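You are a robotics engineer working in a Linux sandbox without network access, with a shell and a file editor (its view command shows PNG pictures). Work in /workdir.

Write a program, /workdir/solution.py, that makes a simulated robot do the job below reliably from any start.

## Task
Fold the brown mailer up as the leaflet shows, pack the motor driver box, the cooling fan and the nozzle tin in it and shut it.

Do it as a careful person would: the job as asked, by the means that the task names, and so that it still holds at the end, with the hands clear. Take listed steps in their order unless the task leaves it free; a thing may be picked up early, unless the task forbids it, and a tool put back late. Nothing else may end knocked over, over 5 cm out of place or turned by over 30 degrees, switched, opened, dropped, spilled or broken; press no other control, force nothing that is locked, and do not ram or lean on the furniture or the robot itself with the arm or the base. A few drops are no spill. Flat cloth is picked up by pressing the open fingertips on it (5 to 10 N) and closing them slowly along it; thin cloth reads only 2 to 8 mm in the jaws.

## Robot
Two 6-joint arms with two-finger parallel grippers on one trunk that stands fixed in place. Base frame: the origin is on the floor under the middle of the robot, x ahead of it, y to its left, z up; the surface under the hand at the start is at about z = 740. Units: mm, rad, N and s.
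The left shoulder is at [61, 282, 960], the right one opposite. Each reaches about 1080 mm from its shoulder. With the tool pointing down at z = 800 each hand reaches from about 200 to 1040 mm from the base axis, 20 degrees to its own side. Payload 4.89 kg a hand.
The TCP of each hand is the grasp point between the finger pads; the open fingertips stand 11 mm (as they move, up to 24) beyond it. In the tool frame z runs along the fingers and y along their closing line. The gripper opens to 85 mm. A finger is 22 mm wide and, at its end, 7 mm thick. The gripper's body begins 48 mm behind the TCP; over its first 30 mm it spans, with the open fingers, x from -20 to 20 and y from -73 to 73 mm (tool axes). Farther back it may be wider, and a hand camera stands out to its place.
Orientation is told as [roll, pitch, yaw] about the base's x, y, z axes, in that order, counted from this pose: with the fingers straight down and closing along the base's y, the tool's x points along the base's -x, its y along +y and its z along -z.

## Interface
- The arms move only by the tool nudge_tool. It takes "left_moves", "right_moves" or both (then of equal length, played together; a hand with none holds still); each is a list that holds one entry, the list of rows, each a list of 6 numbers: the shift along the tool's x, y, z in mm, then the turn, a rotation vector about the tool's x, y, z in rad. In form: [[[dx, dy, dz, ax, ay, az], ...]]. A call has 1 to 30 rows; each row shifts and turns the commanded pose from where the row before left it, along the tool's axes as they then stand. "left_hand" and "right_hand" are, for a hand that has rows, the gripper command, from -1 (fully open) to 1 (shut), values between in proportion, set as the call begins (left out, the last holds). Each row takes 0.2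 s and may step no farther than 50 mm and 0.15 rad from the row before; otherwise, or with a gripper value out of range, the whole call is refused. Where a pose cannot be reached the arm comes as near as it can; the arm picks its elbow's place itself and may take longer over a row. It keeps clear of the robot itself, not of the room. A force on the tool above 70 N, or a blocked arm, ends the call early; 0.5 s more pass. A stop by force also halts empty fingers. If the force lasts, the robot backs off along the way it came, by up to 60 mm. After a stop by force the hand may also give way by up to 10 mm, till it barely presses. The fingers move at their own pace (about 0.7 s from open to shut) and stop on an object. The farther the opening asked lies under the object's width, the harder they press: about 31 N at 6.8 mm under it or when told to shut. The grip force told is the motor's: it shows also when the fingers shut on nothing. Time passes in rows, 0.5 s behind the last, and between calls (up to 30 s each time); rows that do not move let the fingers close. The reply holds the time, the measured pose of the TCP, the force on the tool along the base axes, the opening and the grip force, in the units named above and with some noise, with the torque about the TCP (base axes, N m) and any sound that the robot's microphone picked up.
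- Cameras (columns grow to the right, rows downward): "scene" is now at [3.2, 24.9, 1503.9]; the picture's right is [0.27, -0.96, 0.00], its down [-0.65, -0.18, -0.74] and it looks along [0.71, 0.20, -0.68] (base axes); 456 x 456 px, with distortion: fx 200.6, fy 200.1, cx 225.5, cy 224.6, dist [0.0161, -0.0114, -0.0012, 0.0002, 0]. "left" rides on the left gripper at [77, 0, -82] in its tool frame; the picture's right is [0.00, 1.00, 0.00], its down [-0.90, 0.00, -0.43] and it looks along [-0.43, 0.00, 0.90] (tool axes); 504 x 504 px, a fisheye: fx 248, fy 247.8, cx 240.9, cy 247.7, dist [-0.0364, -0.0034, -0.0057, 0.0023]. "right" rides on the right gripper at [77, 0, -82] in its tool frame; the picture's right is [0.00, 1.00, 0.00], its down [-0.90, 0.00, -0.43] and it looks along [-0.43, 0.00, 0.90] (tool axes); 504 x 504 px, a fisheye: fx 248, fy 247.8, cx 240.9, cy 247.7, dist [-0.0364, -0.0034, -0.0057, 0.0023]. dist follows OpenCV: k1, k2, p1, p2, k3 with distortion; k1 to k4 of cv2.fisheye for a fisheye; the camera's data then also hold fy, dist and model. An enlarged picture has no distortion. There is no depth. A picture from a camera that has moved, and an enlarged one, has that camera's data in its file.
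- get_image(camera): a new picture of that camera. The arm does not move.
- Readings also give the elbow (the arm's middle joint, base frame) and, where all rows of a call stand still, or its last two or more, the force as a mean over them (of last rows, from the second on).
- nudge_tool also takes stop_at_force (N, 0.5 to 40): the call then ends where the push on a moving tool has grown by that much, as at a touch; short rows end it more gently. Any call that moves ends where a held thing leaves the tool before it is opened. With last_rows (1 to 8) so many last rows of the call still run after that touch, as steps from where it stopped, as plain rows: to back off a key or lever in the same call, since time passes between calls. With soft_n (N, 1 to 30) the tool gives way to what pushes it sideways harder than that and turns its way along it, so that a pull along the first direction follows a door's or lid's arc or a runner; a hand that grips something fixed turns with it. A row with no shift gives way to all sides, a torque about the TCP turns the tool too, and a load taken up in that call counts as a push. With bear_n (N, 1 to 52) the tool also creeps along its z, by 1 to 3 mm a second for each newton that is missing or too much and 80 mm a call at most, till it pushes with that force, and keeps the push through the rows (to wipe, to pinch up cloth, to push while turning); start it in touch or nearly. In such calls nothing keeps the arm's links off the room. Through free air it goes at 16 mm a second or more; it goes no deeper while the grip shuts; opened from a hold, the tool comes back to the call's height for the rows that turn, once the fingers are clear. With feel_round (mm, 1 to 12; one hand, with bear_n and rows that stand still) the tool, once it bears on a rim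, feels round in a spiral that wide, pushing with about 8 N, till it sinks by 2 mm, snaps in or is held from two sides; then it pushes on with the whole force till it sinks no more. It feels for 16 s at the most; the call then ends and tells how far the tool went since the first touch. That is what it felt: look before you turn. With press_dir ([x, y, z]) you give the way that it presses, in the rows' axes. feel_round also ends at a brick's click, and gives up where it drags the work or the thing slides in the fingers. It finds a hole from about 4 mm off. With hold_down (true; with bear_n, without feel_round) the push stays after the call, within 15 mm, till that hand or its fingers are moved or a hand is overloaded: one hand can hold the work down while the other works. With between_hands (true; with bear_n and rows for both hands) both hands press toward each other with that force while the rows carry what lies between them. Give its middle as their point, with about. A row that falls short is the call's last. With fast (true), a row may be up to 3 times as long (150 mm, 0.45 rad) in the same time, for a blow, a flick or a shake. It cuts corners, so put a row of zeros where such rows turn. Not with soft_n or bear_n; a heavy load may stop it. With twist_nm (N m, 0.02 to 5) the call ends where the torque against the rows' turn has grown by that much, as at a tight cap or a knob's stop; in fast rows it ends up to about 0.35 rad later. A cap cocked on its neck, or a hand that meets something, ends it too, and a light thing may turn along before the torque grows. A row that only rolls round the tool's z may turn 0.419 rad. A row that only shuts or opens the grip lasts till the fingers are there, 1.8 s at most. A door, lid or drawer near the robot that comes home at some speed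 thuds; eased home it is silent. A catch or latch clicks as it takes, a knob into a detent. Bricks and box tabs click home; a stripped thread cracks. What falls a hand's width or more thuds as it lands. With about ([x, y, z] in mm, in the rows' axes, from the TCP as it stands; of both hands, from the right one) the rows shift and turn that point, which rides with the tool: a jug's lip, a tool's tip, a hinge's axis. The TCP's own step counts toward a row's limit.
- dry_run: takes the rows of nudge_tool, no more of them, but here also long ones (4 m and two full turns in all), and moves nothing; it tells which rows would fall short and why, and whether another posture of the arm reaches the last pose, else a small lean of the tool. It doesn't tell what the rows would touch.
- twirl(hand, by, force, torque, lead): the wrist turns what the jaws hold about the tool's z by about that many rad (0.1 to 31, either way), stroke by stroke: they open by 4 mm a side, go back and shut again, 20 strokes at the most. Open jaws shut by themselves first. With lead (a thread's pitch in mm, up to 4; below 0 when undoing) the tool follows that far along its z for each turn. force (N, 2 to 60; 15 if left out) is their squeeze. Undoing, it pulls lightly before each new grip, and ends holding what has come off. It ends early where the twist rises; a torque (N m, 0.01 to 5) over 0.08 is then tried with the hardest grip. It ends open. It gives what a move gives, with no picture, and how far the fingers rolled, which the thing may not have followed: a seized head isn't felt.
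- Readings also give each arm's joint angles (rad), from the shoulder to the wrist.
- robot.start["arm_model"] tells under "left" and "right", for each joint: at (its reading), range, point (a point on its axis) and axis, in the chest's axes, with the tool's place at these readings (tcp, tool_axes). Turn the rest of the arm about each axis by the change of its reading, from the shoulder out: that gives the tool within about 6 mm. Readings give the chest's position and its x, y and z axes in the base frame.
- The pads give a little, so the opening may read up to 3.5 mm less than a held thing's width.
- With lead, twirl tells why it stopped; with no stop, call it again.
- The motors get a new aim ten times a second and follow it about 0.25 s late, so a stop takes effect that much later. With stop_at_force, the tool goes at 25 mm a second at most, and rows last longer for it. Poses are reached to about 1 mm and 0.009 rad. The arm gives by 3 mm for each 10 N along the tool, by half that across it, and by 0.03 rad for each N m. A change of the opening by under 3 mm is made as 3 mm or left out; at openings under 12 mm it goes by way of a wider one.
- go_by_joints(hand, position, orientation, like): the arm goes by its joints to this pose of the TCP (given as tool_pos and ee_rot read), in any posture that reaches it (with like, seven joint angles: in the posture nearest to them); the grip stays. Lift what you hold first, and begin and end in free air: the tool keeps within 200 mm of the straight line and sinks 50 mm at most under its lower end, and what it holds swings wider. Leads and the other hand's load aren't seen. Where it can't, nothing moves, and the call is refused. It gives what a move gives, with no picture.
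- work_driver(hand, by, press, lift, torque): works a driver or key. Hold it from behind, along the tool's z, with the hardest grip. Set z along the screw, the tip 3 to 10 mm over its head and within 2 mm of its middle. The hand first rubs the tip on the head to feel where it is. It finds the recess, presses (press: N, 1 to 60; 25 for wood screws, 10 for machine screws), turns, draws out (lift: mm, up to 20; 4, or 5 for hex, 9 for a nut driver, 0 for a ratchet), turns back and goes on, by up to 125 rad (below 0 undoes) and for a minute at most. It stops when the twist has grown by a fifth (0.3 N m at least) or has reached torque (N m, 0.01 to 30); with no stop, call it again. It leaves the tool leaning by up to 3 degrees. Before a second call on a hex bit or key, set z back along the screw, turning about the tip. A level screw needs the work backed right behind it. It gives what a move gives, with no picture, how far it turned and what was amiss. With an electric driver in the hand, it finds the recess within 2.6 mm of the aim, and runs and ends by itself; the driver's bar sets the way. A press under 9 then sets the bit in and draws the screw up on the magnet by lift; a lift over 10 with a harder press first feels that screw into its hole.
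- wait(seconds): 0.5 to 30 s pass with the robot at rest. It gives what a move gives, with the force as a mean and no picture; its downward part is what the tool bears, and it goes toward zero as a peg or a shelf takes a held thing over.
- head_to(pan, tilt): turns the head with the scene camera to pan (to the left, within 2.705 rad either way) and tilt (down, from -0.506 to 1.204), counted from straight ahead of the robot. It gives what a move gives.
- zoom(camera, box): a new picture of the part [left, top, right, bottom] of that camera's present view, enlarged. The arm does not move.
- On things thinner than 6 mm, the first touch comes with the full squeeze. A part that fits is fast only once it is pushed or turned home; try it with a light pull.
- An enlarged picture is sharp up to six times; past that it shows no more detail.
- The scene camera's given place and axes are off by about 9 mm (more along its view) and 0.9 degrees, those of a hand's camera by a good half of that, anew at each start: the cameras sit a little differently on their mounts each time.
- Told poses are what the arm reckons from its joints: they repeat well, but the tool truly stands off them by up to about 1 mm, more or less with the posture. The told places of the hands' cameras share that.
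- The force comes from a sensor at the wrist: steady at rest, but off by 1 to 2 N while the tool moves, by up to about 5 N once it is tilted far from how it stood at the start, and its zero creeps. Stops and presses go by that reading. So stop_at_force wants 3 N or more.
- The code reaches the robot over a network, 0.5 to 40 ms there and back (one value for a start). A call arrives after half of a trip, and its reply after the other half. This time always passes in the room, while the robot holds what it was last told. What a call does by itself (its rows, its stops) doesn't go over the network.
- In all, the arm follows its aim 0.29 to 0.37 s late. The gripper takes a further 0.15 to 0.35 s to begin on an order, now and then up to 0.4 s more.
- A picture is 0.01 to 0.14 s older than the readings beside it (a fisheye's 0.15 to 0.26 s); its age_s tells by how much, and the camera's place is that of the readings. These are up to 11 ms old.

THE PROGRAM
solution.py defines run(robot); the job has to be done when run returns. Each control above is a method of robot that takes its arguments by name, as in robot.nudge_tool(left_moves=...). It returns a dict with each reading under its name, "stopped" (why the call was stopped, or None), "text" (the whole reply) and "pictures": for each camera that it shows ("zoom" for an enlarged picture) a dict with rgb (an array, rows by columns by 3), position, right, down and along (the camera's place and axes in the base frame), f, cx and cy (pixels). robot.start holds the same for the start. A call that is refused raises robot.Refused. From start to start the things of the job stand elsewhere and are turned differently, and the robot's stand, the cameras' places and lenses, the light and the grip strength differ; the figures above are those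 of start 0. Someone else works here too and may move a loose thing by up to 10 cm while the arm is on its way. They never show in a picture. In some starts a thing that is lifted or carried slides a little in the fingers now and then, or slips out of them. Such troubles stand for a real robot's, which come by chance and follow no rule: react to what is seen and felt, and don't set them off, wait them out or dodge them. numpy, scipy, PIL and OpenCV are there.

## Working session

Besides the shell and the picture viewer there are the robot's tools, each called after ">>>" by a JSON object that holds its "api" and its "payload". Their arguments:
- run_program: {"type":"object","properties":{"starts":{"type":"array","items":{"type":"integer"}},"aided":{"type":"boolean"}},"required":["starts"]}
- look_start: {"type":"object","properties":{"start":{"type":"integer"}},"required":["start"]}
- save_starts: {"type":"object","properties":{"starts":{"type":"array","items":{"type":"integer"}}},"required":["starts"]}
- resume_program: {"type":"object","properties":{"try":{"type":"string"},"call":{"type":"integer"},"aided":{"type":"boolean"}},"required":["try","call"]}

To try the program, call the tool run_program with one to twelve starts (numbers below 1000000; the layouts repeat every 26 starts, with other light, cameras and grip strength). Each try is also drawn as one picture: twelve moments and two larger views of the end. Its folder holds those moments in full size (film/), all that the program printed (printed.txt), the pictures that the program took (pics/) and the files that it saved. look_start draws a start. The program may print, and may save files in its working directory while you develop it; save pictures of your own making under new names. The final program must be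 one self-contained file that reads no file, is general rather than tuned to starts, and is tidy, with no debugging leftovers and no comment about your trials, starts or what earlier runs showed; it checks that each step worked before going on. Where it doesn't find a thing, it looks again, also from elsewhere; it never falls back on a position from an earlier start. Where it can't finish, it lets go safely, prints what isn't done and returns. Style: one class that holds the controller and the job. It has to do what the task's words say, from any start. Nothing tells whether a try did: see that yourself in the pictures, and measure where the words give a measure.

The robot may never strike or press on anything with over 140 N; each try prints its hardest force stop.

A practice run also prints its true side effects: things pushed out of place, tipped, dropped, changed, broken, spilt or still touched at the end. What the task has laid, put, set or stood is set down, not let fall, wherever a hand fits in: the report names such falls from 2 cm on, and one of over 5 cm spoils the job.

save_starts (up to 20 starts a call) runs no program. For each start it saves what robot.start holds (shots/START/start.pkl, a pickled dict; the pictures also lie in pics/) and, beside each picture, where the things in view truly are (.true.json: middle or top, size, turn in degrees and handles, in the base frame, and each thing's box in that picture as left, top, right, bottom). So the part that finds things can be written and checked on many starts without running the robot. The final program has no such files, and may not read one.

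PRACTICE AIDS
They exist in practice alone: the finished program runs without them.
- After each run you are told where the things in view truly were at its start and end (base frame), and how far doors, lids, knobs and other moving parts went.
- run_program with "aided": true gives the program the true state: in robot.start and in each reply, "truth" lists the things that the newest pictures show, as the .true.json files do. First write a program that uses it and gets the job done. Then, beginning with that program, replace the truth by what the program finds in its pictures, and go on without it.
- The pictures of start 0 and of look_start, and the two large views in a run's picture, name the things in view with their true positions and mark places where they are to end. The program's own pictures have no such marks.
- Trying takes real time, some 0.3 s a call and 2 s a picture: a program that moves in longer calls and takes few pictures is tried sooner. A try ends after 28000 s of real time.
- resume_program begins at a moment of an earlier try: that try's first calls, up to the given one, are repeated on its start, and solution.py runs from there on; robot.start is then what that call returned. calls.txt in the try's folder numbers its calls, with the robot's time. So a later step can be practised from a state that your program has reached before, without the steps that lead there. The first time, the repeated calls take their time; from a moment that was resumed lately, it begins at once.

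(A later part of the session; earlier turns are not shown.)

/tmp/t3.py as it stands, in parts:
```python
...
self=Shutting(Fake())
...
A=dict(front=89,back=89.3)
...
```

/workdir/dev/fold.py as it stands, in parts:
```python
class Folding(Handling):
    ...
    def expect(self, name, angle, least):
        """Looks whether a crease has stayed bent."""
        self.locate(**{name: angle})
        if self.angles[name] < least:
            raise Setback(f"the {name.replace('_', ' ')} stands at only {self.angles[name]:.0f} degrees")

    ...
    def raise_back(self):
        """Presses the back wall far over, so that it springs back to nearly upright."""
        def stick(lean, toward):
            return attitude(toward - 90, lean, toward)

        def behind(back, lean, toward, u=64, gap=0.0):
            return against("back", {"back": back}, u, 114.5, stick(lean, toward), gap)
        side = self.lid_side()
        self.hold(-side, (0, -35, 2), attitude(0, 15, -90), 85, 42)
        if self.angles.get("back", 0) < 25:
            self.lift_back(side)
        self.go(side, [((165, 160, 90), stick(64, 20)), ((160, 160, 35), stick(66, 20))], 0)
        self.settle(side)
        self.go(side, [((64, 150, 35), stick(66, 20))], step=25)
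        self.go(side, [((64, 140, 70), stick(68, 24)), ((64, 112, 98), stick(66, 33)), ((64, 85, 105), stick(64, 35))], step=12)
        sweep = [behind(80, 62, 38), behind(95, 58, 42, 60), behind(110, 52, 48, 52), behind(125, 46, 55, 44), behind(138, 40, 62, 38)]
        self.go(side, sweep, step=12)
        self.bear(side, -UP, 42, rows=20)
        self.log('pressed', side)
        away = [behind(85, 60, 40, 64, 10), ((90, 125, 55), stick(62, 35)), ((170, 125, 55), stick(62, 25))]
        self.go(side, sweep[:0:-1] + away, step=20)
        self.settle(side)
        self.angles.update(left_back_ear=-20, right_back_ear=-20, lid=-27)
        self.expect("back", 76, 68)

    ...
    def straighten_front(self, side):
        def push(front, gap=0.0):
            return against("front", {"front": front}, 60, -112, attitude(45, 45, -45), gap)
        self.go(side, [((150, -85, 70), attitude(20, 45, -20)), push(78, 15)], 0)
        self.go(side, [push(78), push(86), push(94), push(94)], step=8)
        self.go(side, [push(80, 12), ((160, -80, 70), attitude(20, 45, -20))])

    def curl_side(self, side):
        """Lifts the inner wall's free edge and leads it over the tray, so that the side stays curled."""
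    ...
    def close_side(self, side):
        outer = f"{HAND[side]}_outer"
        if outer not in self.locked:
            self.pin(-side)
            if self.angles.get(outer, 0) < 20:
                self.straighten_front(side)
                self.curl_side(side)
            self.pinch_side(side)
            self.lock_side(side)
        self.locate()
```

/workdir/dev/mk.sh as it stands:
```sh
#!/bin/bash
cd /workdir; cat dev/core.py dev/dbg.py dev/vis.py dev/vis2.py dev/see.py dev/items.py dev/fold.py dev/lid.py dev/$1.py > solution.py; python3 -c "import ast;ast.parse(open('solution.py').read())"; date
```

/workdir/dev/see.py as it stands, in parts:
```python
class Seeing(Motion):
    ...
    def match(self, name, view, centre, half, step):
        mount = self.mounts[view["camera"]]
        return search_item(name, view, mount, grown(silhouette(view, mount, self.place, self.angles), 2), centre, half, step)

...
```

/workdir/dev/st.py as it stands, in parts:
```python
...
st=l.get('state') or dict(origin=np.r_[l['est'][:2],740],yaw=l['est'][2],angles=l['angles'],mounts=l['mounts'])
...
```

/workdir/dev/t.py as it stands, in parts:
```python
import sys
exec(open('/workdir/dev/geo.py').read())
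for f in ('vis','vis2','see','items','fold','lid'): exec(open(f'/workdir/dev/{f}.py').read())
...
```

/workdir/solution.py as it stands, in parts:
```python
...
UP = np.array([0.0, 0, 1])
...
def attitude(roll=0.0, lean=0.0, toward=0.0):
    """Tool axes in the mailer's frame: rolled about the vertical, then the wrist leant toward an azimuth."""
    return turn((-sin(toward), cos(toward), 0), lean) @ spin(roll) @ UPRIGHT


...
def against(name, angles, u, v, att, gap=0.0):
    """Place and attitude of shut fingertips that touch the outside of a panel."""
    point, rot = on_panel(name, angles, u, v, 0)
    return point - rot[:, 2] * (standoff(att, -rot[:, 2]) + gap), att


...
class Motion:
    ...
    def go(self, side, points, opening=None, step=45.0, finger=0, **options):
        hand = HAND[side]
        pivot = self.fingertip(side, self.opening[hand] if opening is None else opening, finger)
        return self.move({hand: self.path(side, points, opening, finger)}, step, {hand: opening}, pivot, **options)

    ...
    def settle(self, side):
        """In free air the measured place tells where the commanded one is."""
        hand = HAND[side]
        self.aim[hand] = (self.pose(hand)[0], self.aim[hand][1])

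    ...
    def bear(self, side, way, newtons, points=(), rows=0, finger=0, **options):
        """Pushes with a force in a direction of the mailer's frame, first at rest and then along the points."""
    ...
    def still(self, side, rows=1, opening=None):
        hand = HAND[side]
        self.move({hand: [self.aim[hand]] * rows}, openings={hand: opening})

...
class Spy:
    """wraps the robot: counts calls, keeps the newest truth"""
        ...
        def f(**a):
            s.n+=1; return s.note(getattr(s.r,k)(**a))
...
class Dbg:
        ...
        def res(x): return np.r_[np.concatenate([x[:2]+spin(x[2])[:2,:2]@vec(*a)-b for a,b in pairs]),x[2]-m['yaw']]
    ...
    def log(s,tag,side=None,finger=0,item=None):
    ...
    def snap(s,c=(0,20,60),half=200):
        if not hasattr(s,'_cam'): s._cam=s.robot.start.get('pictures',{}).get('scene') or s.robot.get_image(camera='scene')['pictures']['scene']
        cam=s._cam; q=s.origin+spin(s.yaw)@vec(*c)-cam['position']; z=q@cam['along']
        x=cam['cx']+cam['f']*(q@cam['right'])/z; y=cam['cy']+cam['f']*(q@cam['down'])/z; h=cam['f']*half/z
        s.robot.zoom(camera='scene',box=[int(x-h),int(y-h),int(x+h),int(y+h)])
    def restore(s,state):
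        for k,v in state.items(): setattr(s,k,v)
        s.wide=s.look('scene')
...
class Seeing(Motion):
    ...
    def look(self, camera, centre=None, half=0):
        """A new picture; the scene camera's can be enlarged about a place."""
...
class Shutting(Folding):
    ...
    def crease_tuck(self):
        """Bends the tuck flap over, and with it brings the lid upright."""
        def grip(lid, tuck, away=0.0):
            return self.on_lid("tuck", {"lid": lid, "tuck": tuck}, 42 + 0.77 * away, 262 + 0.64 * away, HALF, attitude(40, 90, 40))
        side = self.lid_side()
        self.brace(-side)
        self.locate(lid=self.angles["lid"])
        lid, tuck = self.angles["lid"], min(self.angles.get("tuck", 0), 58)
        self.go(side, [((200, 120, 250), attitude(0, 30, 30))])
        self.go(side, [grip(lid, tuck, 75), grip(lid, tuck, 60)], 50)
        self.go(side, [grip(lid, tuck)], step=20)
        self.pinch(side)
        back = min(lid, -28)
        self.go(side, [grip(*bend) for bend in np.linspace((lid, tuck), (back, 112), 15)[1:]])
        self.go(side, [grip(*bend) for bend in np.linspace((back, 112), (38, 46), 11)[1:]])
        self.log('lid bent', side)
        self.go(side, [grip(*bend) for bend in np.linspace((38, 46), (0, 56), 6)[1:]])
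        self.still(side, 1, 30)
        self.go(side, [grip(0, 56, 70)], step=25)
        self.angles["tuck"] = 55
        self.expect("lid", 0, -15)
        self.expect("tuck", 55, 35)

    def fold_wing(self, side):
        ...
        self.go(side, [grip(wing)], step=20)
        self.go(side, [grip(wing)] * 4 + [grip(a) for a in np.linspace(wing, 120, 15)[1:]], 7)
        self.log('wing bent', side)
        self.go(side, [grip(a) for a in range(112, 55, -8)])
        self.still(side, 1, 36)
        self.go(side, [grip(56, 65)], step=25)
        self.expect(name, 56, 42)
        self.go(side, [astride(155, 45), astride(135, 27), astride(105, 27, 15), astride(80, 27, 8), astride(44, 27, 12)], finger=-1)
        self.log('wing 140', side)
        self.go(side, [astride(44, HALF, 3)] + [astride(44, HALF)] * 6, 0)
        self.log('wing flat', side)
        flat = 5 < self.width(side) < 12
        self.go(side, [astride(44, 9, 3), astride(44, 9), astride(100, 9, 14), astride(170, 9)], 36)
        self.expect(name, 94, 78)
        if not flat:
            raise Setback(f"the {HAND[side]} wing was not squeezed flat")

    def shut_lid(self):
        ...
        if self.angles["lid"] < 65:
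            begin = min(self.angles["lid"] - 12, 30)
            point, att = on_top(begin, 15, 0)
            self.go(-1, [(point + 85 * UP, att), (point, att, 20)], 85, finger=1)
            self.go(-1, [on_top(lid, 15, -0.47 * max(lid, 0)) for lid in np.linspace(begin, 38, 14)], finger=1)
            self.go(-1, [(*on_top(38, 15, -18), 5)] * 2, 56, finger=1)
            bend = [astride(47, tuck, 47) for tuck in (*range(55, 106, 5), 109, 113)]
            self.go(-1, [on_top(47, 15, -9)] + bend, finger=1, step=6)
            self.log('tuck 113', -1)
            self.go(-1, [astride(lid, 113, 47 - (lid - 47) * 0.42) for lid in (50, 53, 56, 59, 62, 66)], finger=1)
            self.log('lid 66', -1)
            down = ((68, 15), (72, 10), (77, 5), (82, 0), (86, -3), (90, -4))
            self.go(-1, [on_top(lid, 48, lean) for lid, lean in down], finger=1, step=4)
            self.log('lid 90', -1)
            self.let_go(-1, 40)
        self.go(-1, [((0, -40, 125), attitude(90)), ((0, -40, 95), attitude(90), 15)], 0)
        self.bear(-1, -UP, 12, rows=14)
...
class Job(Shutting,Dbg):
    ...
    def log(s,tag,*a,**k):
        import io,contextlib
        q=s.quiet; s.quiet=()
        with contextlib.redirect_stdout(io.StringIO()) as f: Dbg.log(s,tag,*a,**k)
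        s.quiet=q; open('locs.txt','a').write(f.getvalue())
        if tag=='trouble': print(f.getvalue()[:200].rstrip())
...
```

View /workdir/runs/053_start46/film.png

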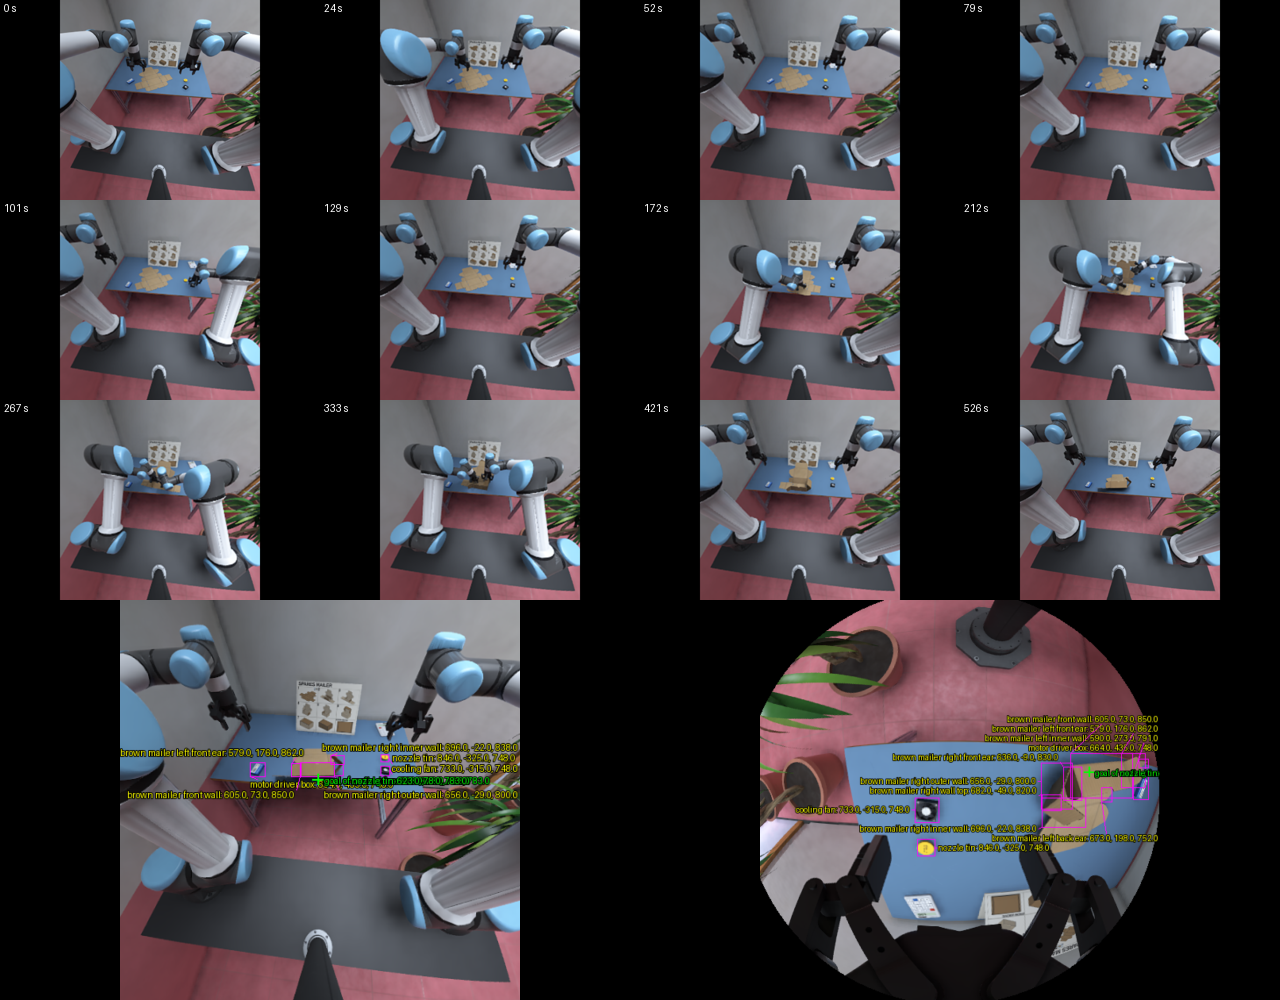

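```bash
cd /workdir; python3 - <<'EOF'
import glob,re
for d in sorted(glob.glob('runs/04[8]*')+glob.glob('runs/05*')):
    try: t=open(d+'/locs.txt').read().split('\n')
    except: continue
    p=[l for l in t if l.startswith('pressed')]
    if not p: continue
    h=[l for l in t if l.startswith('held')][0]
    i=t.index(p[0]); back=[]
    for l in t[i+1:]:
        if l.startswith('side pinched'): sp=l; break
        if not l.startswith('loc'): back+=re.findall(r' back=(\d+)',l)
    g=lambda k,l:re.search(k+r'\[(.*?)\]',l).group(1).split()
    print(d[5:8],d[-2:],'hold v',g('tip',h)[1],'off',g('off',p[0])[:2],'F',g('F',p[0]),re.findall(r'(?:back|lid|rbe)=(-?\d+)',p[0]),back,re.search(r'w\d+/\d+',sp).group(0))
EOF
```

```text
048 41 hold v -34.6 off ['0.4', '-1.3'] F ['2.5', '0.4', '37.1'] ['153', '-61', '-50'] ['77'] w18/18
048 52 hold v -34.4 off ['-0.3', '0.5'] F ['3.1', '-3.', '35.1'] ['160', '-70', '-73'] ['80'] w9/33
048 53 hold v -36.5 off ['0.3', '-1.3'] F ['1.4', '-2.6', '35.3'] ['156', '-63', '-57'] ['79'] w9/41
048 54 hold v -34.4 off ['0.5', '-0.4'] F ['3.2', '-1.4', '38.4'] ['160', '-71', '-74'] ['80'] w9/32
048 56 hold v -34.2 off ['0.2', '-0.3'] F ['5.', '-2.', '34.9'] ['160', '-69', '-73'] ['80'] w9/39
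048 58 hold v -35.4 off ['1.4', '-0.2'] F ['2.', '-4.1', '33.7'] ['160', '-70', '-73'] ['80'] w9/33
048 61 hold v -37.4 off ['-0.2', '0.1'] F ['-0.6', '-3.7', '33.5'] ['160', '-68', '-72'] ['80'] w9/36
048 71 hold v -33.3 off ['0.4', '-0.6'] F ['4.1', '-7.4', '39.6'] ['161', '-72', '-73'] ['80'] w9/33
048 74 hold v -35.6 off ['0.3', '-0.8'] F ['0.3', '1.', '36.2'] ['154', '-62', '-53'] ['78'] w14/13
050 29 hold v -34.5 off ['-0.8', '-0.5'] F ['1.8', '-1.7', '35.4'] ['160', '-70', '-72'] ['80'] w9/24
050 31 hold v -34.6 off ['0.4', '-1.5'] F ['0.8', '-4.1', '33.2'] ['160', '-69', '-71'] ['80'] w10/16
050 33 hold v -36.4 off ['0.7', '-0.2'] F ['-0.3', '-0.4', '33.6'] ['159', '-68', '-70'] ['79'] w9/18
050 34 hold v -35.1 off ['-0.8', '0.2'] F ['0.5', '-1.9', '40.7'] ['161', '-70', '-73'] ['80'] w9/33
050 36 hold v -35.1 off ['0.2', '-1.1'] F ['3.7', '-1.3', '33.5'] ['160', '-70', '-72'] ['80'] w10/17
050 37 hold v -34.5 off ['1.1', '-0.9'] F ['-0.1', '-1.9', '33.9'] ['157', '-66', '-61'] ['79'] w9/43
050 38 hold v -36.4 off ['0.', '-1.2'] F ['0.4', '-0.1', '33.7'] ['160', '-68', '-72'] ['80'] w9/32
050 40 hold v -34.1 off ['1.2', '-0.7'] F ['3.4', '-3.7', '33.6'] ['160', '-70', '-74'] ['80'] w9/29
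050 43 hold v -35.1 off ['-0.2', '0.8'] F ['3.5', '-4.3', '39.2'] ['160', '-70', '-73'] ['80'] w9/22
050 53 hold v -34.6 off ['0.3', '-1.'] F ['2.5', '-3.6', '33.7'] ['157', '-66', '-61'] ['79'] w9/38
050 61 hold v -35. off ['-0.5', '-0.1'] F ['0.5', '-4.7', '35.5'] ['160', '-71', '-72'] ['80'] w9/40
050 68 hold v -35. off ['0.3', '-0.6'] F ['-2.1', '-1.8', '33.5'] ['160', '-69', '-71'] ['80'] w9/32
051 44 hold v -34.9 off ['0.1', '-1.'] F ['6.1', '0.9', '37.5'] ['154', '-62', '-51'] ['77'] w10/25
051 49 hold v -34.2 off ['0.2', '-0.9'] F ['1.4', '-0.3', '34.2'] ['159', '-70', '-71'] ['80'] w9/36
051 50 hold v -34.3 off ['0.9', '-0.'] F ['3.5', '-4.1', '41.2'] ['160', '-70', '-72'] ['80'] w9/36
051 51 hold v -34.5 off ['0.5', '-0.3'] F ['3.4', '0.1', '34.'] ['160', '-70', '-72'] ['80'] w10/21
051 68 hold v -33.6 off ['-0.1', '-0.3'] F ['-0.7', '-3.1', '37.2'] ['160', '-71', '-73'] ['80'] w9/30
053 39 hold v -33.4 off ['0.', '-0.8'] F ['0.', '-0.1', '31.2'] ['158', '-69', '-65'] ['79'] w9/36
053 46 hold v -35.3 off ['-0.3', '-1.2'] F ['2.2', '2.1', '41.4'] ['149', '-54', '-33'] ['76', '67'] w34/25
053 47 hold v -36.2 off ['0.4', '-0.2'] F ['3.2', '-4.', '32.2'] ['158', '-66', '-64'] ['79'] w9/24
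```

```bash
cd /workdir; cat dev/st.py; cut -c1-260 dev/e17.py; python3 dev/st.py 053_start46 154 | cut -c1-1500
```

```text
# st.py run n : python source of the job's state at the locate that ended with call n
import sys,pickle,numpy as np
l=[l for l in pickle.load(open(f'/workdir/runs/{sys.argv[1]}/locs.pkl','rb')) if l['n']==int(sys.argv[2])][0]
st=l.get('state') or dict(origin=np.r_[l['est'][:2],740],yaw=l['est'][2],angles=l['angles'],mounts=l['mounts'])
np.set_printoptions(precision=6); print('array=np.array\nSTATE='+repr(st).replace('dtype=float32','dtype=np.float32'))
array=np.array
STATE={'origin': array([696.079884,  78.06741 , 740.      ]), 'yaw': np.float64(-96.95149825318306), 'angles': {'right_wing': np.float64(22.73463133181455), 'left_back_ear': np.float64(-22.933690586655164), 'right_back_ear': np.float64(90.33990827275807), 'lid
       [ 1.267693e-01,  9.919322e-01,  4.526012e-17],
       [ 2.076605e-16, -7.216732e-17, -1.000000e+00]])), 'left': (array([682.955314,  89.802253, 836.46394 ]), array([[-9.919322e-01,  8.806134e-02, -9.119018e-02],
       [ 1.267693e-01,  6.890540e-01, -7.135363e-01],
       [ 1.386066e-17, -7.193398e-01, -6.946584e-01]]))}, 'table': (0, 575, -465), 'places': {}, 'clicks': 0}
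class Job(Shutting,Dbg):
    quiet=('edge','curled','rest','peeled','pressing','held','ear','front','rolled','w40','over','10','block')
def seq(j):
    j.fold_ear(-1,'front'); j.fold_ear(-1,'back'); j.straighten_front(-1); j.roll_side(-1); j.lock_side(-1,False)
    j.let_go(-1,80); j.rest(1,-1); j.locate(lid=-30); j.find_items(ITEMS,j.overview()); j.quiet=('pressing','held')
    for n in ITEMS: j.stow(n); j.snap(half=150)
    j.rest(1,-1); j.shut(); j.snap(half=150)
def run(robot):
    j=Job(Spy(robot)); aim=j.aim; j.restore(STATE); j.aim=aim; j.opening={'left':0,'right':0}; j.table=(0,575,-465)
    p,r=j.aim['right']; j.aim['right']=(p-vec(0,0,14),r)
    roll={f"right_{name}": 90 for name in ("outer", "top", "inner", "front_ear", "back_ear")}; j.angles.update(roll,front=89,back=85); j.locked=set(roll)
    try:
        j.locate(); seq(j)
    except Setback as e:
        print('SETBACK',str(e)[:300]); j.log('end'); j.snap()
array=np.array
STATE={'origin': array([696.115085,  57.664899, 740.      ]), 'yaw': np.float64(-99.19901911579545), 'angles': {'right_wing': np.float64(20.80587817286922), 'lid': -8, 'back': np.float64(39.03049206540846)}, 'mounts': {'scene': array([ 5.2047  ,  5.268764,  8.985974, -0.128663,  0.964346, -0.200921]), 'left': array([-3.864838, -5.974083, -1.923471, -0.04053 ,  0.421577, -0.032754]), 'right': array([ 0.180376,  2.371416,  1.831654, -0.141988,  0.755582, -0.079772])}, 'opening': {'right': 40, 'left': 85}, 'aim': {'right': (array([ 810.168972, -127.432861,  885.548511]), array([[-0.875783, -0.464987,  0.129579],
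       [-0.169402,  0.547438,  0.819521],
       [-0.452003,  0.695772, -0.558207]])), 'left': (array([655.661024,  64.678246, 742.9     ]), array([[-9.527752e-01,  1.644497e-01,  2.552953e-01],
       [ 1.588462e-01,  9.863855e-01, -4.256272e-02],
       [-2.588190e-01, -1.578988e-17, -9.659258e-01]]))}, 'table': (np.float64(0.0), np.float64(578.4039590118801), np.float64(-510.6703205977105)), 'places': {'motor driver box': (array([663.403959, 434.329679]), np.float64(-10.0)), 'cooling fan': (array([ 733.403959, -315.670321]), np.float64(-10.0)), 'nozzle tin': (array([ 848.403959, -325.670321]), np.float64(-10.0))}, 'clicks': 0, 'locked': set(), 'bias': array([0., 0., 0.]), 'lifted': set(), 'packed': set(), 'holding': {-1: (0, -35, 2)}, 'load': None}
```

```bash
cd /workdir; cat > dev/res.sh <<'EOF'
#!/bin/bash
# res.sh run n < body   (body: def seq(j)) -> solution.py for resume_program at call n
cd /workdir; { python3 dev/st.py $1 $2; cat <<'E2'
class Job(Shutting,Dbg):
    quiet=('STEP','set ','parked','held','edge','peeled','carried','curled','ear','rolled','foot','28','lid bent','wing 140','tuck 113','lid 66')
    def report(s,*a):
        import io,contextlib
        with contextlib.redirect_stdout(io.StringIO()) as f: Dbg.report(s,*a)
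        open('locs.txt','a').write(f.getvalue())
def run(robot):
    j=Job(Spy(robot)); j.restore(STATE)
    try: seq(j)
    except Setback as e:
        print('SETBACK',str(e)[:300]); j.log('end'); j.snap()
E2
cat; } > dev/e20.py; dev/mk.sh e20
EOF
chmod +x dev/res.sh; dev/res.sh 053_start46 154 <<'EOF'
def seq(self):
    def stick(lean, toward): return attitude(toward - 90, lean, toward)
    def behind(back, lean, toward, u=64, gap=0.0): return against("back", {"back": back}, u, 114.5, stick(lean, toward), gap)
    side=1; self.quiet=(); self.robot.get_image(camera='left')
    self.go(side, [((165, 160, 90), stick(64, 20)), ((160, 160, 35), stick(66, 20))], 0)
    self.settle(side)
    self.go(side, [((64, 150, 35), stick(66, 20))], step=25)
    self.go(side, [((64, 140, 70), stick(68, 24)), ((64, 112, 98), stick(66, 33)), ((64, 85, 105), stick(64, 35))], step=12)
    sweep = [behind(80, 62, 38), behind(95, 58, 42, 60), behind(110, 52, 48, 52), behind(125, 46, 55, 44), behind(138, 40, 62, 38)]
    self.go(side, sweep, step=12); self.log('swept',side)
    self.bear(side, -UP, 42, rows=20); self.log('pressed', side); self.log('holder',-side); self.snap(half=150); self.look('right')
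    self.go(side,[behind(140,40,62,38),behind(148,40,62,38)],step=6); self.log('148',side)
    self.bear(side, -UP, 44, rows=14); self.log('pressed', side); self.log('holder',-side)
    away = [behind(85, 60, 40, 64, 10), ((90, 125, 55), stick(62, 35)), ((170, 125, 55), stick(62, 25))]
    self.go(side, sweep[:0:-1] + away, step=20)
    self.still(side,10); self.log('rest')
EOF
```

```text
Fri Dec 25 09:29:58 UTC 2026
```

>>> {"api": "resume_program", "payload": {"try": "053_start46", "call": 154, "aided": true}}

```text
start 46: the program ran to its end; ended at 231 s after 14 calls; force stops 0; side effects: mailer is still touched; picture: runs/054_start46/film.png
truly, at the start (base frame, mm): brown mailer middle [758.0, 145.0, 741.0], turned -61.0 degrees; motor driver box middle [722.0, 431.0, 748.0], turned 144.0 degrees; brown mailer inside top [761.0, 147.0, 743.0], turned -61.0 degrees; cooling fan middle [692.0, -230.0, 748.0], turned -38.0 degrees; nozzle tin middle [806.0, -238.0, 748.0], turned -160.0 degrees; brown mailer left front ear middle [626.0, 198.0, 741.0], turned to -0.0 degrees (shut 90.0, open 0.0); brown mailer left wall top middle [680.0, 285.0, 741.0], turned to 0.0 degrees (shut 90.0, open 0.0); brown mailer left inner wall middle [661.0, 318.0, 741.0], turned to 0.0 degrees (shut 90.0, open 0.0); brown mailer left outer wall middle [698.0, 252.0, 741.0], turned to -0.0 degrees (shut 90.0, open 0.0); brown mailer front wall middle [678.0, 101.0, 741.0], turned to 0.0 degrees (shut 90.0, open 0.0); brown mailer left back ear middle [783.0, 284.0, 741.0], turned to 0.0 degrees (shut 90.0, open 0.0); brown mailer right front ear middle [733.0, 5.0, 741.0], turned to -0.0 degrees (shut 90.0, open 0.0); brown mailer back wall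 middle [837.0, 189.0, 741.0], turned to -0.0 degrees (shut 90.0, open 0.0); brown mailer left lid wing middle [865.0, 322.0, 741.0], turned to 0.0 degrees (shut 90.0, open 0.0)
truly, at the end (base frame, mm): brown mailer middle [695.0, 58.0, 741.0], turned -99.0 degrees; brown mailer inside top [699.0, 58.0, 743.0], turned -99.0 degrees; cooling fan middle [733.0, -315.0, 748.0], turned -99.0 degrees; nozzle tin middle [846.0, -325.0, 748.0], turned 175.0 degrees; brown mailer front wall middle [605.0, 73.0, 742.0], turned to 1.3 degrees (shut 90.0, open 0.0); brown mailer back wall middle [754.0, 49.0, 776.0], turned to 84.6 degrees (shut 90.0, open 0.0); brown mailer right back ear middle [751.0, -57.0, 773.0], turned to -36.5 degrees (shut 90.0, open 0.0); brown mailer right lid wing middle [767.0, -56.0, 859.0], turned to 22.0 degrees (shut 90.0, open 0.0); brown mailer right front ear middle [588.0, -36.0, 742.0], turned to 0.1 degrees (shut 90.0, open 0.0); brown mailer left front ear middle [624.0, 181.0, 742.0], turned to 0.1 degrees (shut 90.0, open 0.0); brown mailer right outer wall middle [675.0, -63.0, 742.0], turned to 0.2 degrees (shut 90.0, open 0.0); brown mailer left outer wall middle [715.0, 180.0, 742.0], turned to 0.1 degrees (shut 90.0, open 0.0); brown mailer right inner wall middle [663.0, -137.0, 742.0], turned to -0.0 degrees (shut 90.0, open 0.0); brown mailer right wall top middle [669.0, -100.0, 742.0], turned to -0.0 degrees (shut 90.0, open 0.0); brown mailer left back ear middle [786.0, 150.0, 773.0], turned to -37.7 degrees (shut 90.0, open 0.0); brown mailer left wall top middle [721.0, 217.0, 742.0], turned to 0.7 degrees (shut 90.0, open 0.0)
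truly, parts that move: brown mailer left front ear turns from 90 (shut) to 0 (open) degrees: -0 at the start, -0 to 0.1 on the way, 0.1 at the end; brown mailer left wall top turns from 90 (shut) to 0 (open) degrees: 0 at the start, 0 to 0.7 on the way, 0.7 at the end; brown mailer left inner wall turns from 90 (shut) to 0 (open) degrees: 0 at the start, 0 to 0 on the way, -0 at the end; brown mailer left outer wall turns from 90 (shut) to 0 (open) degrees: -0 at the start, -0 to 0.8 on the way, 0.1 at the end; brown mailer front wall turns from 90 (shut) to 0 (open) degrees: 0 at the start, 0 to 1.3 on the way, 1.3 at the end; brown mailer left back ear turns from 90 (shut) to 0 (open) degrees: 0 at the start, -76.4 to 0.1 on the way, -37.7 at the end; brown mailer right front ear turns from 90 (shut) to 0 (open) degrees: -0 at the start, -0 to 0.1 on the way, 0.1 at the end; brown mailer back wall turns from 90 (shut) to 0 (open) degrees: -0 at the start, -0 to 160.8 on the way, 84.6 at the end
swept #6 t214 tip[39.8 19.  45. ] F[5.  8.1 5.6] w0/24 off[-0.3 -1.2  0.1] back=132 lid=-25 rw=22
pressed #7 t219 tip[37.4 21.  25. ] F[ 1.9  3.1 41.2] w0/20 off[-0.3 -1.4  0.1] back=149 lbe=-34 lid=-55 rbe=-34
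holder #7 t219 tip[ -0.2 -35.8   4.7] F[ 1.7 -0.4 40.1] w86/2 off[-0.3 -1.4  0.1] 
148 #11 t221 tip[37.9 15.  34.1] F[ 0.4 11.5  8.6] w0/24 off[-0.3 -1.6 -0.1] back=143 lbe=-20 lid=-45 rbe=-20
pressed #12 t224 tip[37.5 11.2 21.4] F[ 3.3 -4.6 43.3] w0/20 off[-0.1 -1.6 -0.1] back=161 lbe=-76 lid=-71 rbe=-73
holder #12 t224 tip[ -0.2 -35.9   4.6] F[ 1.7 -0.2 40. ] w86/2 off[-0.1 -1.6 -0.1] 
rest #14 t231 off[-0.2 -1.5 -0.1] back=85 lbe=-38 rbe=-36
```

```bash
cd /workdir; cat > dev/sub.py <<'EOF'
def sub(f,a,b,n=1):
    f='/workdir/dev/'+f+'.py'; s=open(f).read(); assert s.count(a)==n,(f,a,s.count(a)); open(f,'w').write(s.replace(a,b))
EOF
python3 - <<'EOF'
exec(open('/workdir/dev/sub.py').read())
sub('fold','''        self.go(side, sweep, step=12)
        self.bear(side, -UP, 42, rows=20)
        self.log('pressed', side)
''','''        for way, pace in ((sweep, 12), ([behind(140, 40, 62, 38), behind(148, 40, 62, 38)], 6)):
            self.go(side, way, step=pace)
            self.bear(side, -UP, 42, rows=15)
            self.log('pressed', side)
''')
sub('fold','left_back_ear=-20, right_back_ear=-20, lid=-27','left_back_ear=-35, right_back_ear=-35, lid=-29')
sub('fold','self.expect("back", 76, 68)','self.expect("back", 82, 72)')
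EOF
sed -n '/roll and lock the left/,/trouble/p' runs/053_start39/locs.txt | cut -c1-150; grep -c . runs/053_start39/locs.txt; grep "^loc" runs/053_start39/locs.txt | awk '{print $3}' | tr '\n' ' '
python3 dev/t.py "
j=make(598,329,-76,(45,570,-680)); A=j.robot.A['left']
j.go(-1,[((240,0,70),attitude(0,6,0))],40)
for u,z,lean in [(242, 28, 35), (235, 10, 43), (219, 10, 49), (207, 33, 53), (196, 60, 56), (178, 80, 60), (155, 98, 60), (130, 110, 60),(105, 114, 55), (80, 112, 50),(36,55,30),(180,45,60),(165,35,60)]:
    j.go(-1,[((u,0,z),attitude(0,lean,0))],finger=1); q=j.robot.q['left']; print(u,z,lean,np.degrees(q).round(),A.fk(q)[2][2:].round().astype(int).tolist())
"
```

```text
STEP roll and lock the left side #257 t386 off[-0.1 -0.3  0. ] lbe=89
trouble #258 t389 off[-0.1 -0.4  0.1] lid=-34
87
n456 n437 n420 n391 n342 n319 n279 n216 n255 n325 n256 n189 n249 n286 n290 n328 n306 n216 t363 n335 n304 n337 n354 n254 n238 n349 n262 n214 n345 n263 n239 242 28 35 [-46.  25.   0. 118. 123.  61. -38.] [[189, 545, 1345], [350, 715, 1031], [442, 627, 1031], [521, 639, 914]]
235 10 43 [-49.  29.   0. 117. 118.  56. -43.] [[204, 572, 1330], [347, 735, 1004], [443, 651, 1004], [518, 652, 884]]
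219 10 49 [-49.  31.   0. 116. 114.  52. -47.] [[210, 582, 1323], [349, 743, 994], [445, 659, 994], [518, 649, 873]]
207 33 53 [-49.  30.   0. 115. 107.  49. -49.] [[204, 575, 1329], [352, 746, 1009], [448, 663, 1009], [519, 646, 888]]
196 60 56 [-49.  28.   0. 114. 101.  47. -51.] [[195, 564, 1337], [355, 747, 1029], [450, 664, 1029], [520, 641, 909]]
178 80 60 [-48.  27.   0. 113.  96.  44. -54.] [[192, 557, 1340], [360, 745, 1039], [454, 661, 1039], [523, 630, 920]]
155 98 60 [-46.  24.   0. 114.  96.  43. -51.] [[185, 539, 1348], [365, 727, 1055], [457, 639, 1055], [529, 608, 938]]
130 110 60 [-44.  22.   0. 116.  97.  41. -49.] [[180, 525, 1354], [371, 707, 1065], [459, 615, 1065], [535, 584, 950]]
105 114 55 [-40.  19.   0. 118. 105.  42. -40.] [[171, 503, 1362], [377, 673, 1075], [458, 576, 1075], [543, 550, 965]]
80 112 50 [-35.  17.   0. 120. 114.  44. -31.] [[168, 488, 1365], [385, 641, 1077], [458, 538, 1077], [551, 516, 973]]
36 55 30 [-22.  21.   0. 122. 139.  60.  -9.] [[205, 470, 1356], [422, 556, 1042], [469, 439, 1042], [574, 427, 947]]
180 45 60 [-48.  31.   0. 114. 100.  44. -54.] [[209, 578, 1325], [359, 747, 1005], [454, 663, 1005], [522, 632, 885]]
165 35 60 [-47.  32.   0. 115. 104.  43. -52.] [[217, 578, 1322], [363, 735, 993], [456, 648, 993], [526, 618, 875]]
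```

```bash
cd /workdir; for d in runs/05[013]*; do sed -n '/^locked/,/side pinched/p' $d/locs.txt | sed '/side pinched/q' | grep -v "^loc " | grep -o " \(front\|back\)=[0-9]*" | tr -d '\n'; echo -n " |"; done; echo; sed -n '/fold the left front/,/trouble/p' runs/053_start39/locs.txt | cut -c1-150
```

```text
 back=84 back=86 back=88 | back=85 back=86 back=88 | back=85 back=86 back=88 | back=85 back=87 back=88 | back=84 back=86 back=88 | back=85 back=86 back=88 | back=85 back=86 back=88 | back=85 back=87 back=88 | back=85 back=86 back=88 | back=85 back=88 | back=85 back=86 back=88 | back=85 back=87 | | back=84 back=87 | | | back=84 back=86 back=87 | back=84 back=86 back=88 | back=85 back=86 back=88 | back=84 back=87 back=88 | back=85 back=86 back=88 | | back=84 back=87 |
STEP fold the left front ear in #243 t364 off[ 0.7 -0.5  0.1] back=85
front ear #245 t371 tip[ 50.  -39.3  17.5] F[1.8 3.4 2.5] w0/31 off[ 0.6 -0.1 -0. ] lfe=172 ri=86 rt=94
loc #250 n304 err[ 0.3 -0.5  0.1] lfe=90(-2)
STEP fold the left back ear in #250 t375 off[ 0.3 -0.5  0.1] back=86 lfe=90
back ear #252 t382 tip[49.3 39.5 17.5] F[ 1. -2.  1.] w0/31 off[ 0.5 -0.3  0. ] lbe=172
loc #257 n337 err[-0.1 -0.3  0. ] lbe=89(+0)
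STEP roll and lock the left side #257 t386 off[-0.1 -0.3  0. ] lbe=89
trouble #258 t389 off[-0.1 -0.4  0.1] lid=-34
```

```bash
cd /workdir; python3 - <<'EOF'
exec(open('/workdir/dev/sub.py').read())
sub('fold','''                self.straighten_front(side)
                self.curl_side(side)''','''                if not self.locked:
                    self.straighten_front(side)
                self.curl_side(side)''')
EOF
dev/res.sh 053_start39 257 <<'EOF'
def seq(j):
    j.robot.get_image(camera='left'); j.first='roll and lock the left'; j.quiet=j.quiet+('50','jaws','miss','curl rest','pinched',' 0.','opened','wing bent','lid 90'); j.run()
EOF
```

```text
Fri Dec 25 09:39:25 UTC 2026
```

>>> {"api": "resume_program", "payload": {"try": "053_start39", "call": 257, "aided": true}}

```text
start 39: the program ran to its end; ended at 809 s after 310 calls; force stops 0; side effects: none; picture: runs/055_start39/film.png
truly, at the start (base frame, mm): brown mailer middle [582.0, 508.0, 741.0], turned -56.0 degrees; motor driver box middle [333.0, 689.0, 748.0], turned -7.0 degrees; brown mailer inside top [585.0, 510.0, 743.0], turned -56.0 degrees; cooling fan middle [798.0, 209.0, 748.0], turned -82.0 degrees; nozzle tin middle [639.0, 251.0, 748.0], turned -65.0 degrees; brown mailer left front ear middle [446.0, 548.0, 741.0], turned to -0.0 degrees (shut 90.0, open 0.0); brown mailer front wall middle [507.0, 457.0, 741.0], turned to 0.0 degrees (shut 90.0, open 0.0); brown mailer left outer wall middle [513.0, 610.0, 741.0], turned to -0.0 degrees (shut 90.0, open 0.0); brown mailer left wall top middle [491.0, 641.0, 741.0], turned to 0.0 degrees (shut 90.0, open 0.0); brown mailer left inner wall middle [470.0, 672.0, 741.0], turned to 0.0 degrees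 (shut 90.0, open 0.0); brown mailer left back ear middle [594.0, 649.0, 741.0], turned to 0.0 degrees (shut 90.0, open 0.0); brown mailer right front ear middle [570.0, 366.0, 741.0], turned to -0.0 degrees (shut 90.0, open 0.0); brown mailer back wall middle [657.0, 559.0, 741.0], turned to -0.0 degrees (shut 90.0, open 0.0); brown mailer right outer wall middle [651.0, 406.0, 741.0], turned to -0.0 degrees (shut 90.0, open 0.0); brown mailer right wall top middle [672.0, 375.0, 741.0], turned to 0.0 degrees (shut 90.0, open 0.0); brown mailer left lid wing middle [673.0, 694.0, 741.0], turned to 0.0 degrees (shut 90.0, open 0.0)
truly, at the end (base frame, mm): brown mailer middle [597.0, 338.0, 741.0], turned -76.0 degrees; brown mailer left wall top middle [577.0, 421.0, 810.0], turned to 92.9 degrees (shut 90.0, open 0.0); brown mailer left outer wall middle [576.0, 424.0, 776.0], turned to 89.6 degrees (shut 90.0, open 0.0); brown mailer left lid wing middle [581.0, 411.0, 783.0], turned to 94.5 degrees (shut 90.0, open 0.0); brown mailer left inner wall middle [578.0, 417.0, 776.0], turned to 86.5 degrees (shut 90.0, open 0.0); brown mailer right wall top middle [617.0, 255.0, 810.0], turned to 93.0 degrees (shut 90.0, open 0.0); brown mailer right outer wall middle [618.0, 252.0, 776.0], turned to 89.6 degrees (shut 90.0, open 0.0); brown mailer lid middle [598.0, 338.0, 808.0], turned to 91.5 degrees (shut 90.0, open 0.0); brown mailer right lid wing middle [617.0, 266.0, 783.0], turned to 94.2 degrees (shut 90.0, open 0.0); brown mailer right inner wall middle [617.0, 259.0, 776.0], turned to 86.4 degrees (shut 90.0, open 0.0); brown mailer right front ear middle [587.0, 248.0, 775.0], turned to 89.5 degrees (shut 90.0, open 0.0); brown mailer back wall middle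 [651.0, 352.0, 776.0], turned to 90.9 degrees (shut 90.0, open 0.0); brown mailer front wall middle [542.0, 325.0, 776.0], turned to 89.4 degrees (shut 90.0, open 0.0); brown mailer tuck flap middle [545.0, 325.0, 775.0], turned to 88.1 degrees (shut 90.0, open 0.0)
truly, parts that move: brown mailer left front ear turns from 90 (shut) to 0 (open) degrees: -0 at the start, -78.9 to 172 on the way, 89.5 at the end; brown mailer front wall turns from 90 (shut) to 0 (open) degrees: 0 at the start, 0 to 162 on the way, 89.4 at the end; brown mailer left outer wall turns from 90 (shut) to 0 (open) degrees: -0 at the start, -0 to 90.4 on the way, 89.6 at the end; brown mailer left wall top turns from 90 (shut) to 0 (open) degrees: 0 at the start, -1.3 to 94.8 on the way, 92.9 at the end; brown mailer left inner wall turns from 90 (shut) to 0 (open) degrees: 0 at the start, 0 to 133.7 on the way, 86.5 at the end; brown mailer left back ear turns from 90 (shut) to 0 (open) degrees: 0 at the start, -65.3 to 172 on the way, 89.5 at the end; brown mailer right front ear turns from 90 (shut) to 0 (open) degrees: -0 at the start, -78.9 to 169.1 on the way, 89.5 at the end; brown mailer back wall turns from 90 (shut) to 0 (open) degrees: -0 at the start, -0 to 158 on the way, 90.9 at the end
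  >> 36 heard: click, click
locked #39 t448 tip[85.2 18.4 71.1] F[  0.6 -10.3  49.9] w0/29 off[-2.  -1.  -0.4] back=89 lbe=90 lfe=90 li=86 lo=90 lt=95 lw=22 ri=86 ro=90 rt=93
shoved #134 t567 tip[40.6  2.9 20.3] F[ 3.9 -0.8  6.1] w0/29 off[ 0.1 -0.9 -0.1] front=90 rbe=90 rfe=90
wing flat #246 t711 tip[ 44.   57.9 129.1] F[-0.6 -3.8 -0.9] w8/39 off[-0.2 -0.7  0. ] lt=93 lw=16 lid=-2 rw=172 tuck=48
wing flat #282 t760 tip[ 43.8  61.6 129.1] F[ 0.8 -2.8  3.8] w8/39 off[-1.1 -1.1 -0.1] lw=172 lid=-4 rw=94 tuck=46
lid pressed #298 t795 tip[  1.1 -39.8  68.1] F[ 0.6 -1.7 12.3] w0/29 off[-0.4 -1.4  0. ] lw=94 lid=92 tuck=88
The mailer is folded, packed and shut.
```

```bash
cd /workdir; python3 - <<'EOF'
import glob,re,numpy as np
P={};A={}
for d in sorted(glob.glob('runs/05[013]*')):
    try: t=open(d+'/locs.txt').read().split('\n')
    except: continue
    done=set()
    for l in t:
        if l.startswith('opened'): done.add(l[7:].split(' #')[0])
        m=re.match(r'in tray (.*?) (-?[\d.]+) at',l)
        if m: (P if m[1] in done else A).setdefault(m[1],[]).append((float(m[2]),d[-2:]))
for n in P: print(n,'present',sorted(P[n])[:6],len(P[n]),'absent',sorted(A.get(n,[]))[-4:])
S={}
for d in sorted(glob.glob('runs/05[013]*')):
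    try: t=open(d+'/locs.txt').read().split('\n')
    except: continue
    for l in t:
        m=re.match(r'(motor driver box|cooling fan|nozzle tin) ([\d.]+) #',l)
        if m: S.setdefault(m[1],[]).append((float(m[2]),d[-2:]))
for n in S: print(n,sorted(S[n])[:5],len(S[n]))
for k in ('side pinched','wing flat','lid pressed'):
    L=[l for d in sorted(glob.glob('runs/05[013]*/locs.txt')) for l in open(d) if l.startswith(k)]
    print(k,sorted(int(re.search(r' w(\d+)/',l)[1]) for l in L)[::4],[round(float(re.search(r'tip\[(.*?)\]',l)[1].split()[2])) for l in L][::3])
print([sum(l.startswith('50 ') for l in open(d)) for d in sorted(glob.glob('runs/05[013]*/locs.txt'))])
print([sum(l.startswith('shoved') for l in open(d)) for d in sorted(glob.glob('runs/05[013]*/locs.txt'))])
print([sum(l.startswith('dragged') for l in open(d)) for d in sorted(glob.glob('runs/05[013]*/locs.txt'))])
EOF
```

```text
motor driver box present [(0.67, '43'), (0.77, '36'), (0.8, '34'), (0.81, '44'), (0.81, '53'), (0.82, '53')] 66 absent [(0.02, '37'), (0.05, '47')]
cooling fan present [(0.86, '43'), (0.87, '38'), (0.88, '31'), (0.88, '31'), (0.88, '61'), (0.88, '61')] 46 absent [(0.44, '61'), (0.45, '43'), (0.45, '44'), (0.47, '34')]
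nozzle tin present [(0.79, '49'), (0.81, '33'), (0.85, '29'), (0.85, '31'), (0.88, '34'), (0.88, '40')] 22 absent [(0.53, '53'), (0.56, '43'), (0.61, '43'), (0.65, '43')]
cooling fan [(0.7, '47'), (0.76, '34'), (0.76, '47'), (0.76, '47'), (0.77, '36')] 80
nozzle tin [(0.85, '31'), (0.9, '38'), (0.93, '38'), (0.93, '47'), (0.93, '68')] 84
motor driver box [(0.77, '36'), (0.78, '51'), (0.79, '36'), (0.79, '51'), (0.79, '68')] 91
side pinched [9, 9, 9, 9, 9, 9, 9, 9, 10, 13, 34] [21, 21, 21, 19, 21, 21, 21, 21, 22, 20, 20, 20, 30, 21]
wing flat [7, 8, 8, 8, 8, 8, 8, 8, 8] [128, 129, 130, 129, 129, 129, 128, 128, 130, 129, 129, 129]
lid pressed [0, 0, 0, 0, 0] [68, 68, 68, 68, 67, 68]
[2, 2, 2, 2, 2, 2, 2, 2, 2, 2, 2, 2, 0, 2, 0, 0, 2, 2, 2, 2, 1, 0, 2]
[0, 0, 0, 1, 0, 1, 1, 0, 0, 2, 0, 1, 0, 1, 0, 4, 0, 0, 2, 1, 0, 0, 1]
[2, 1, 2, 2, 2, 3, 3, 1, 1, 3, 2, 2, 0, 3, 0, 0, 2, 2, 4, 3, 2, 2, 3]
```

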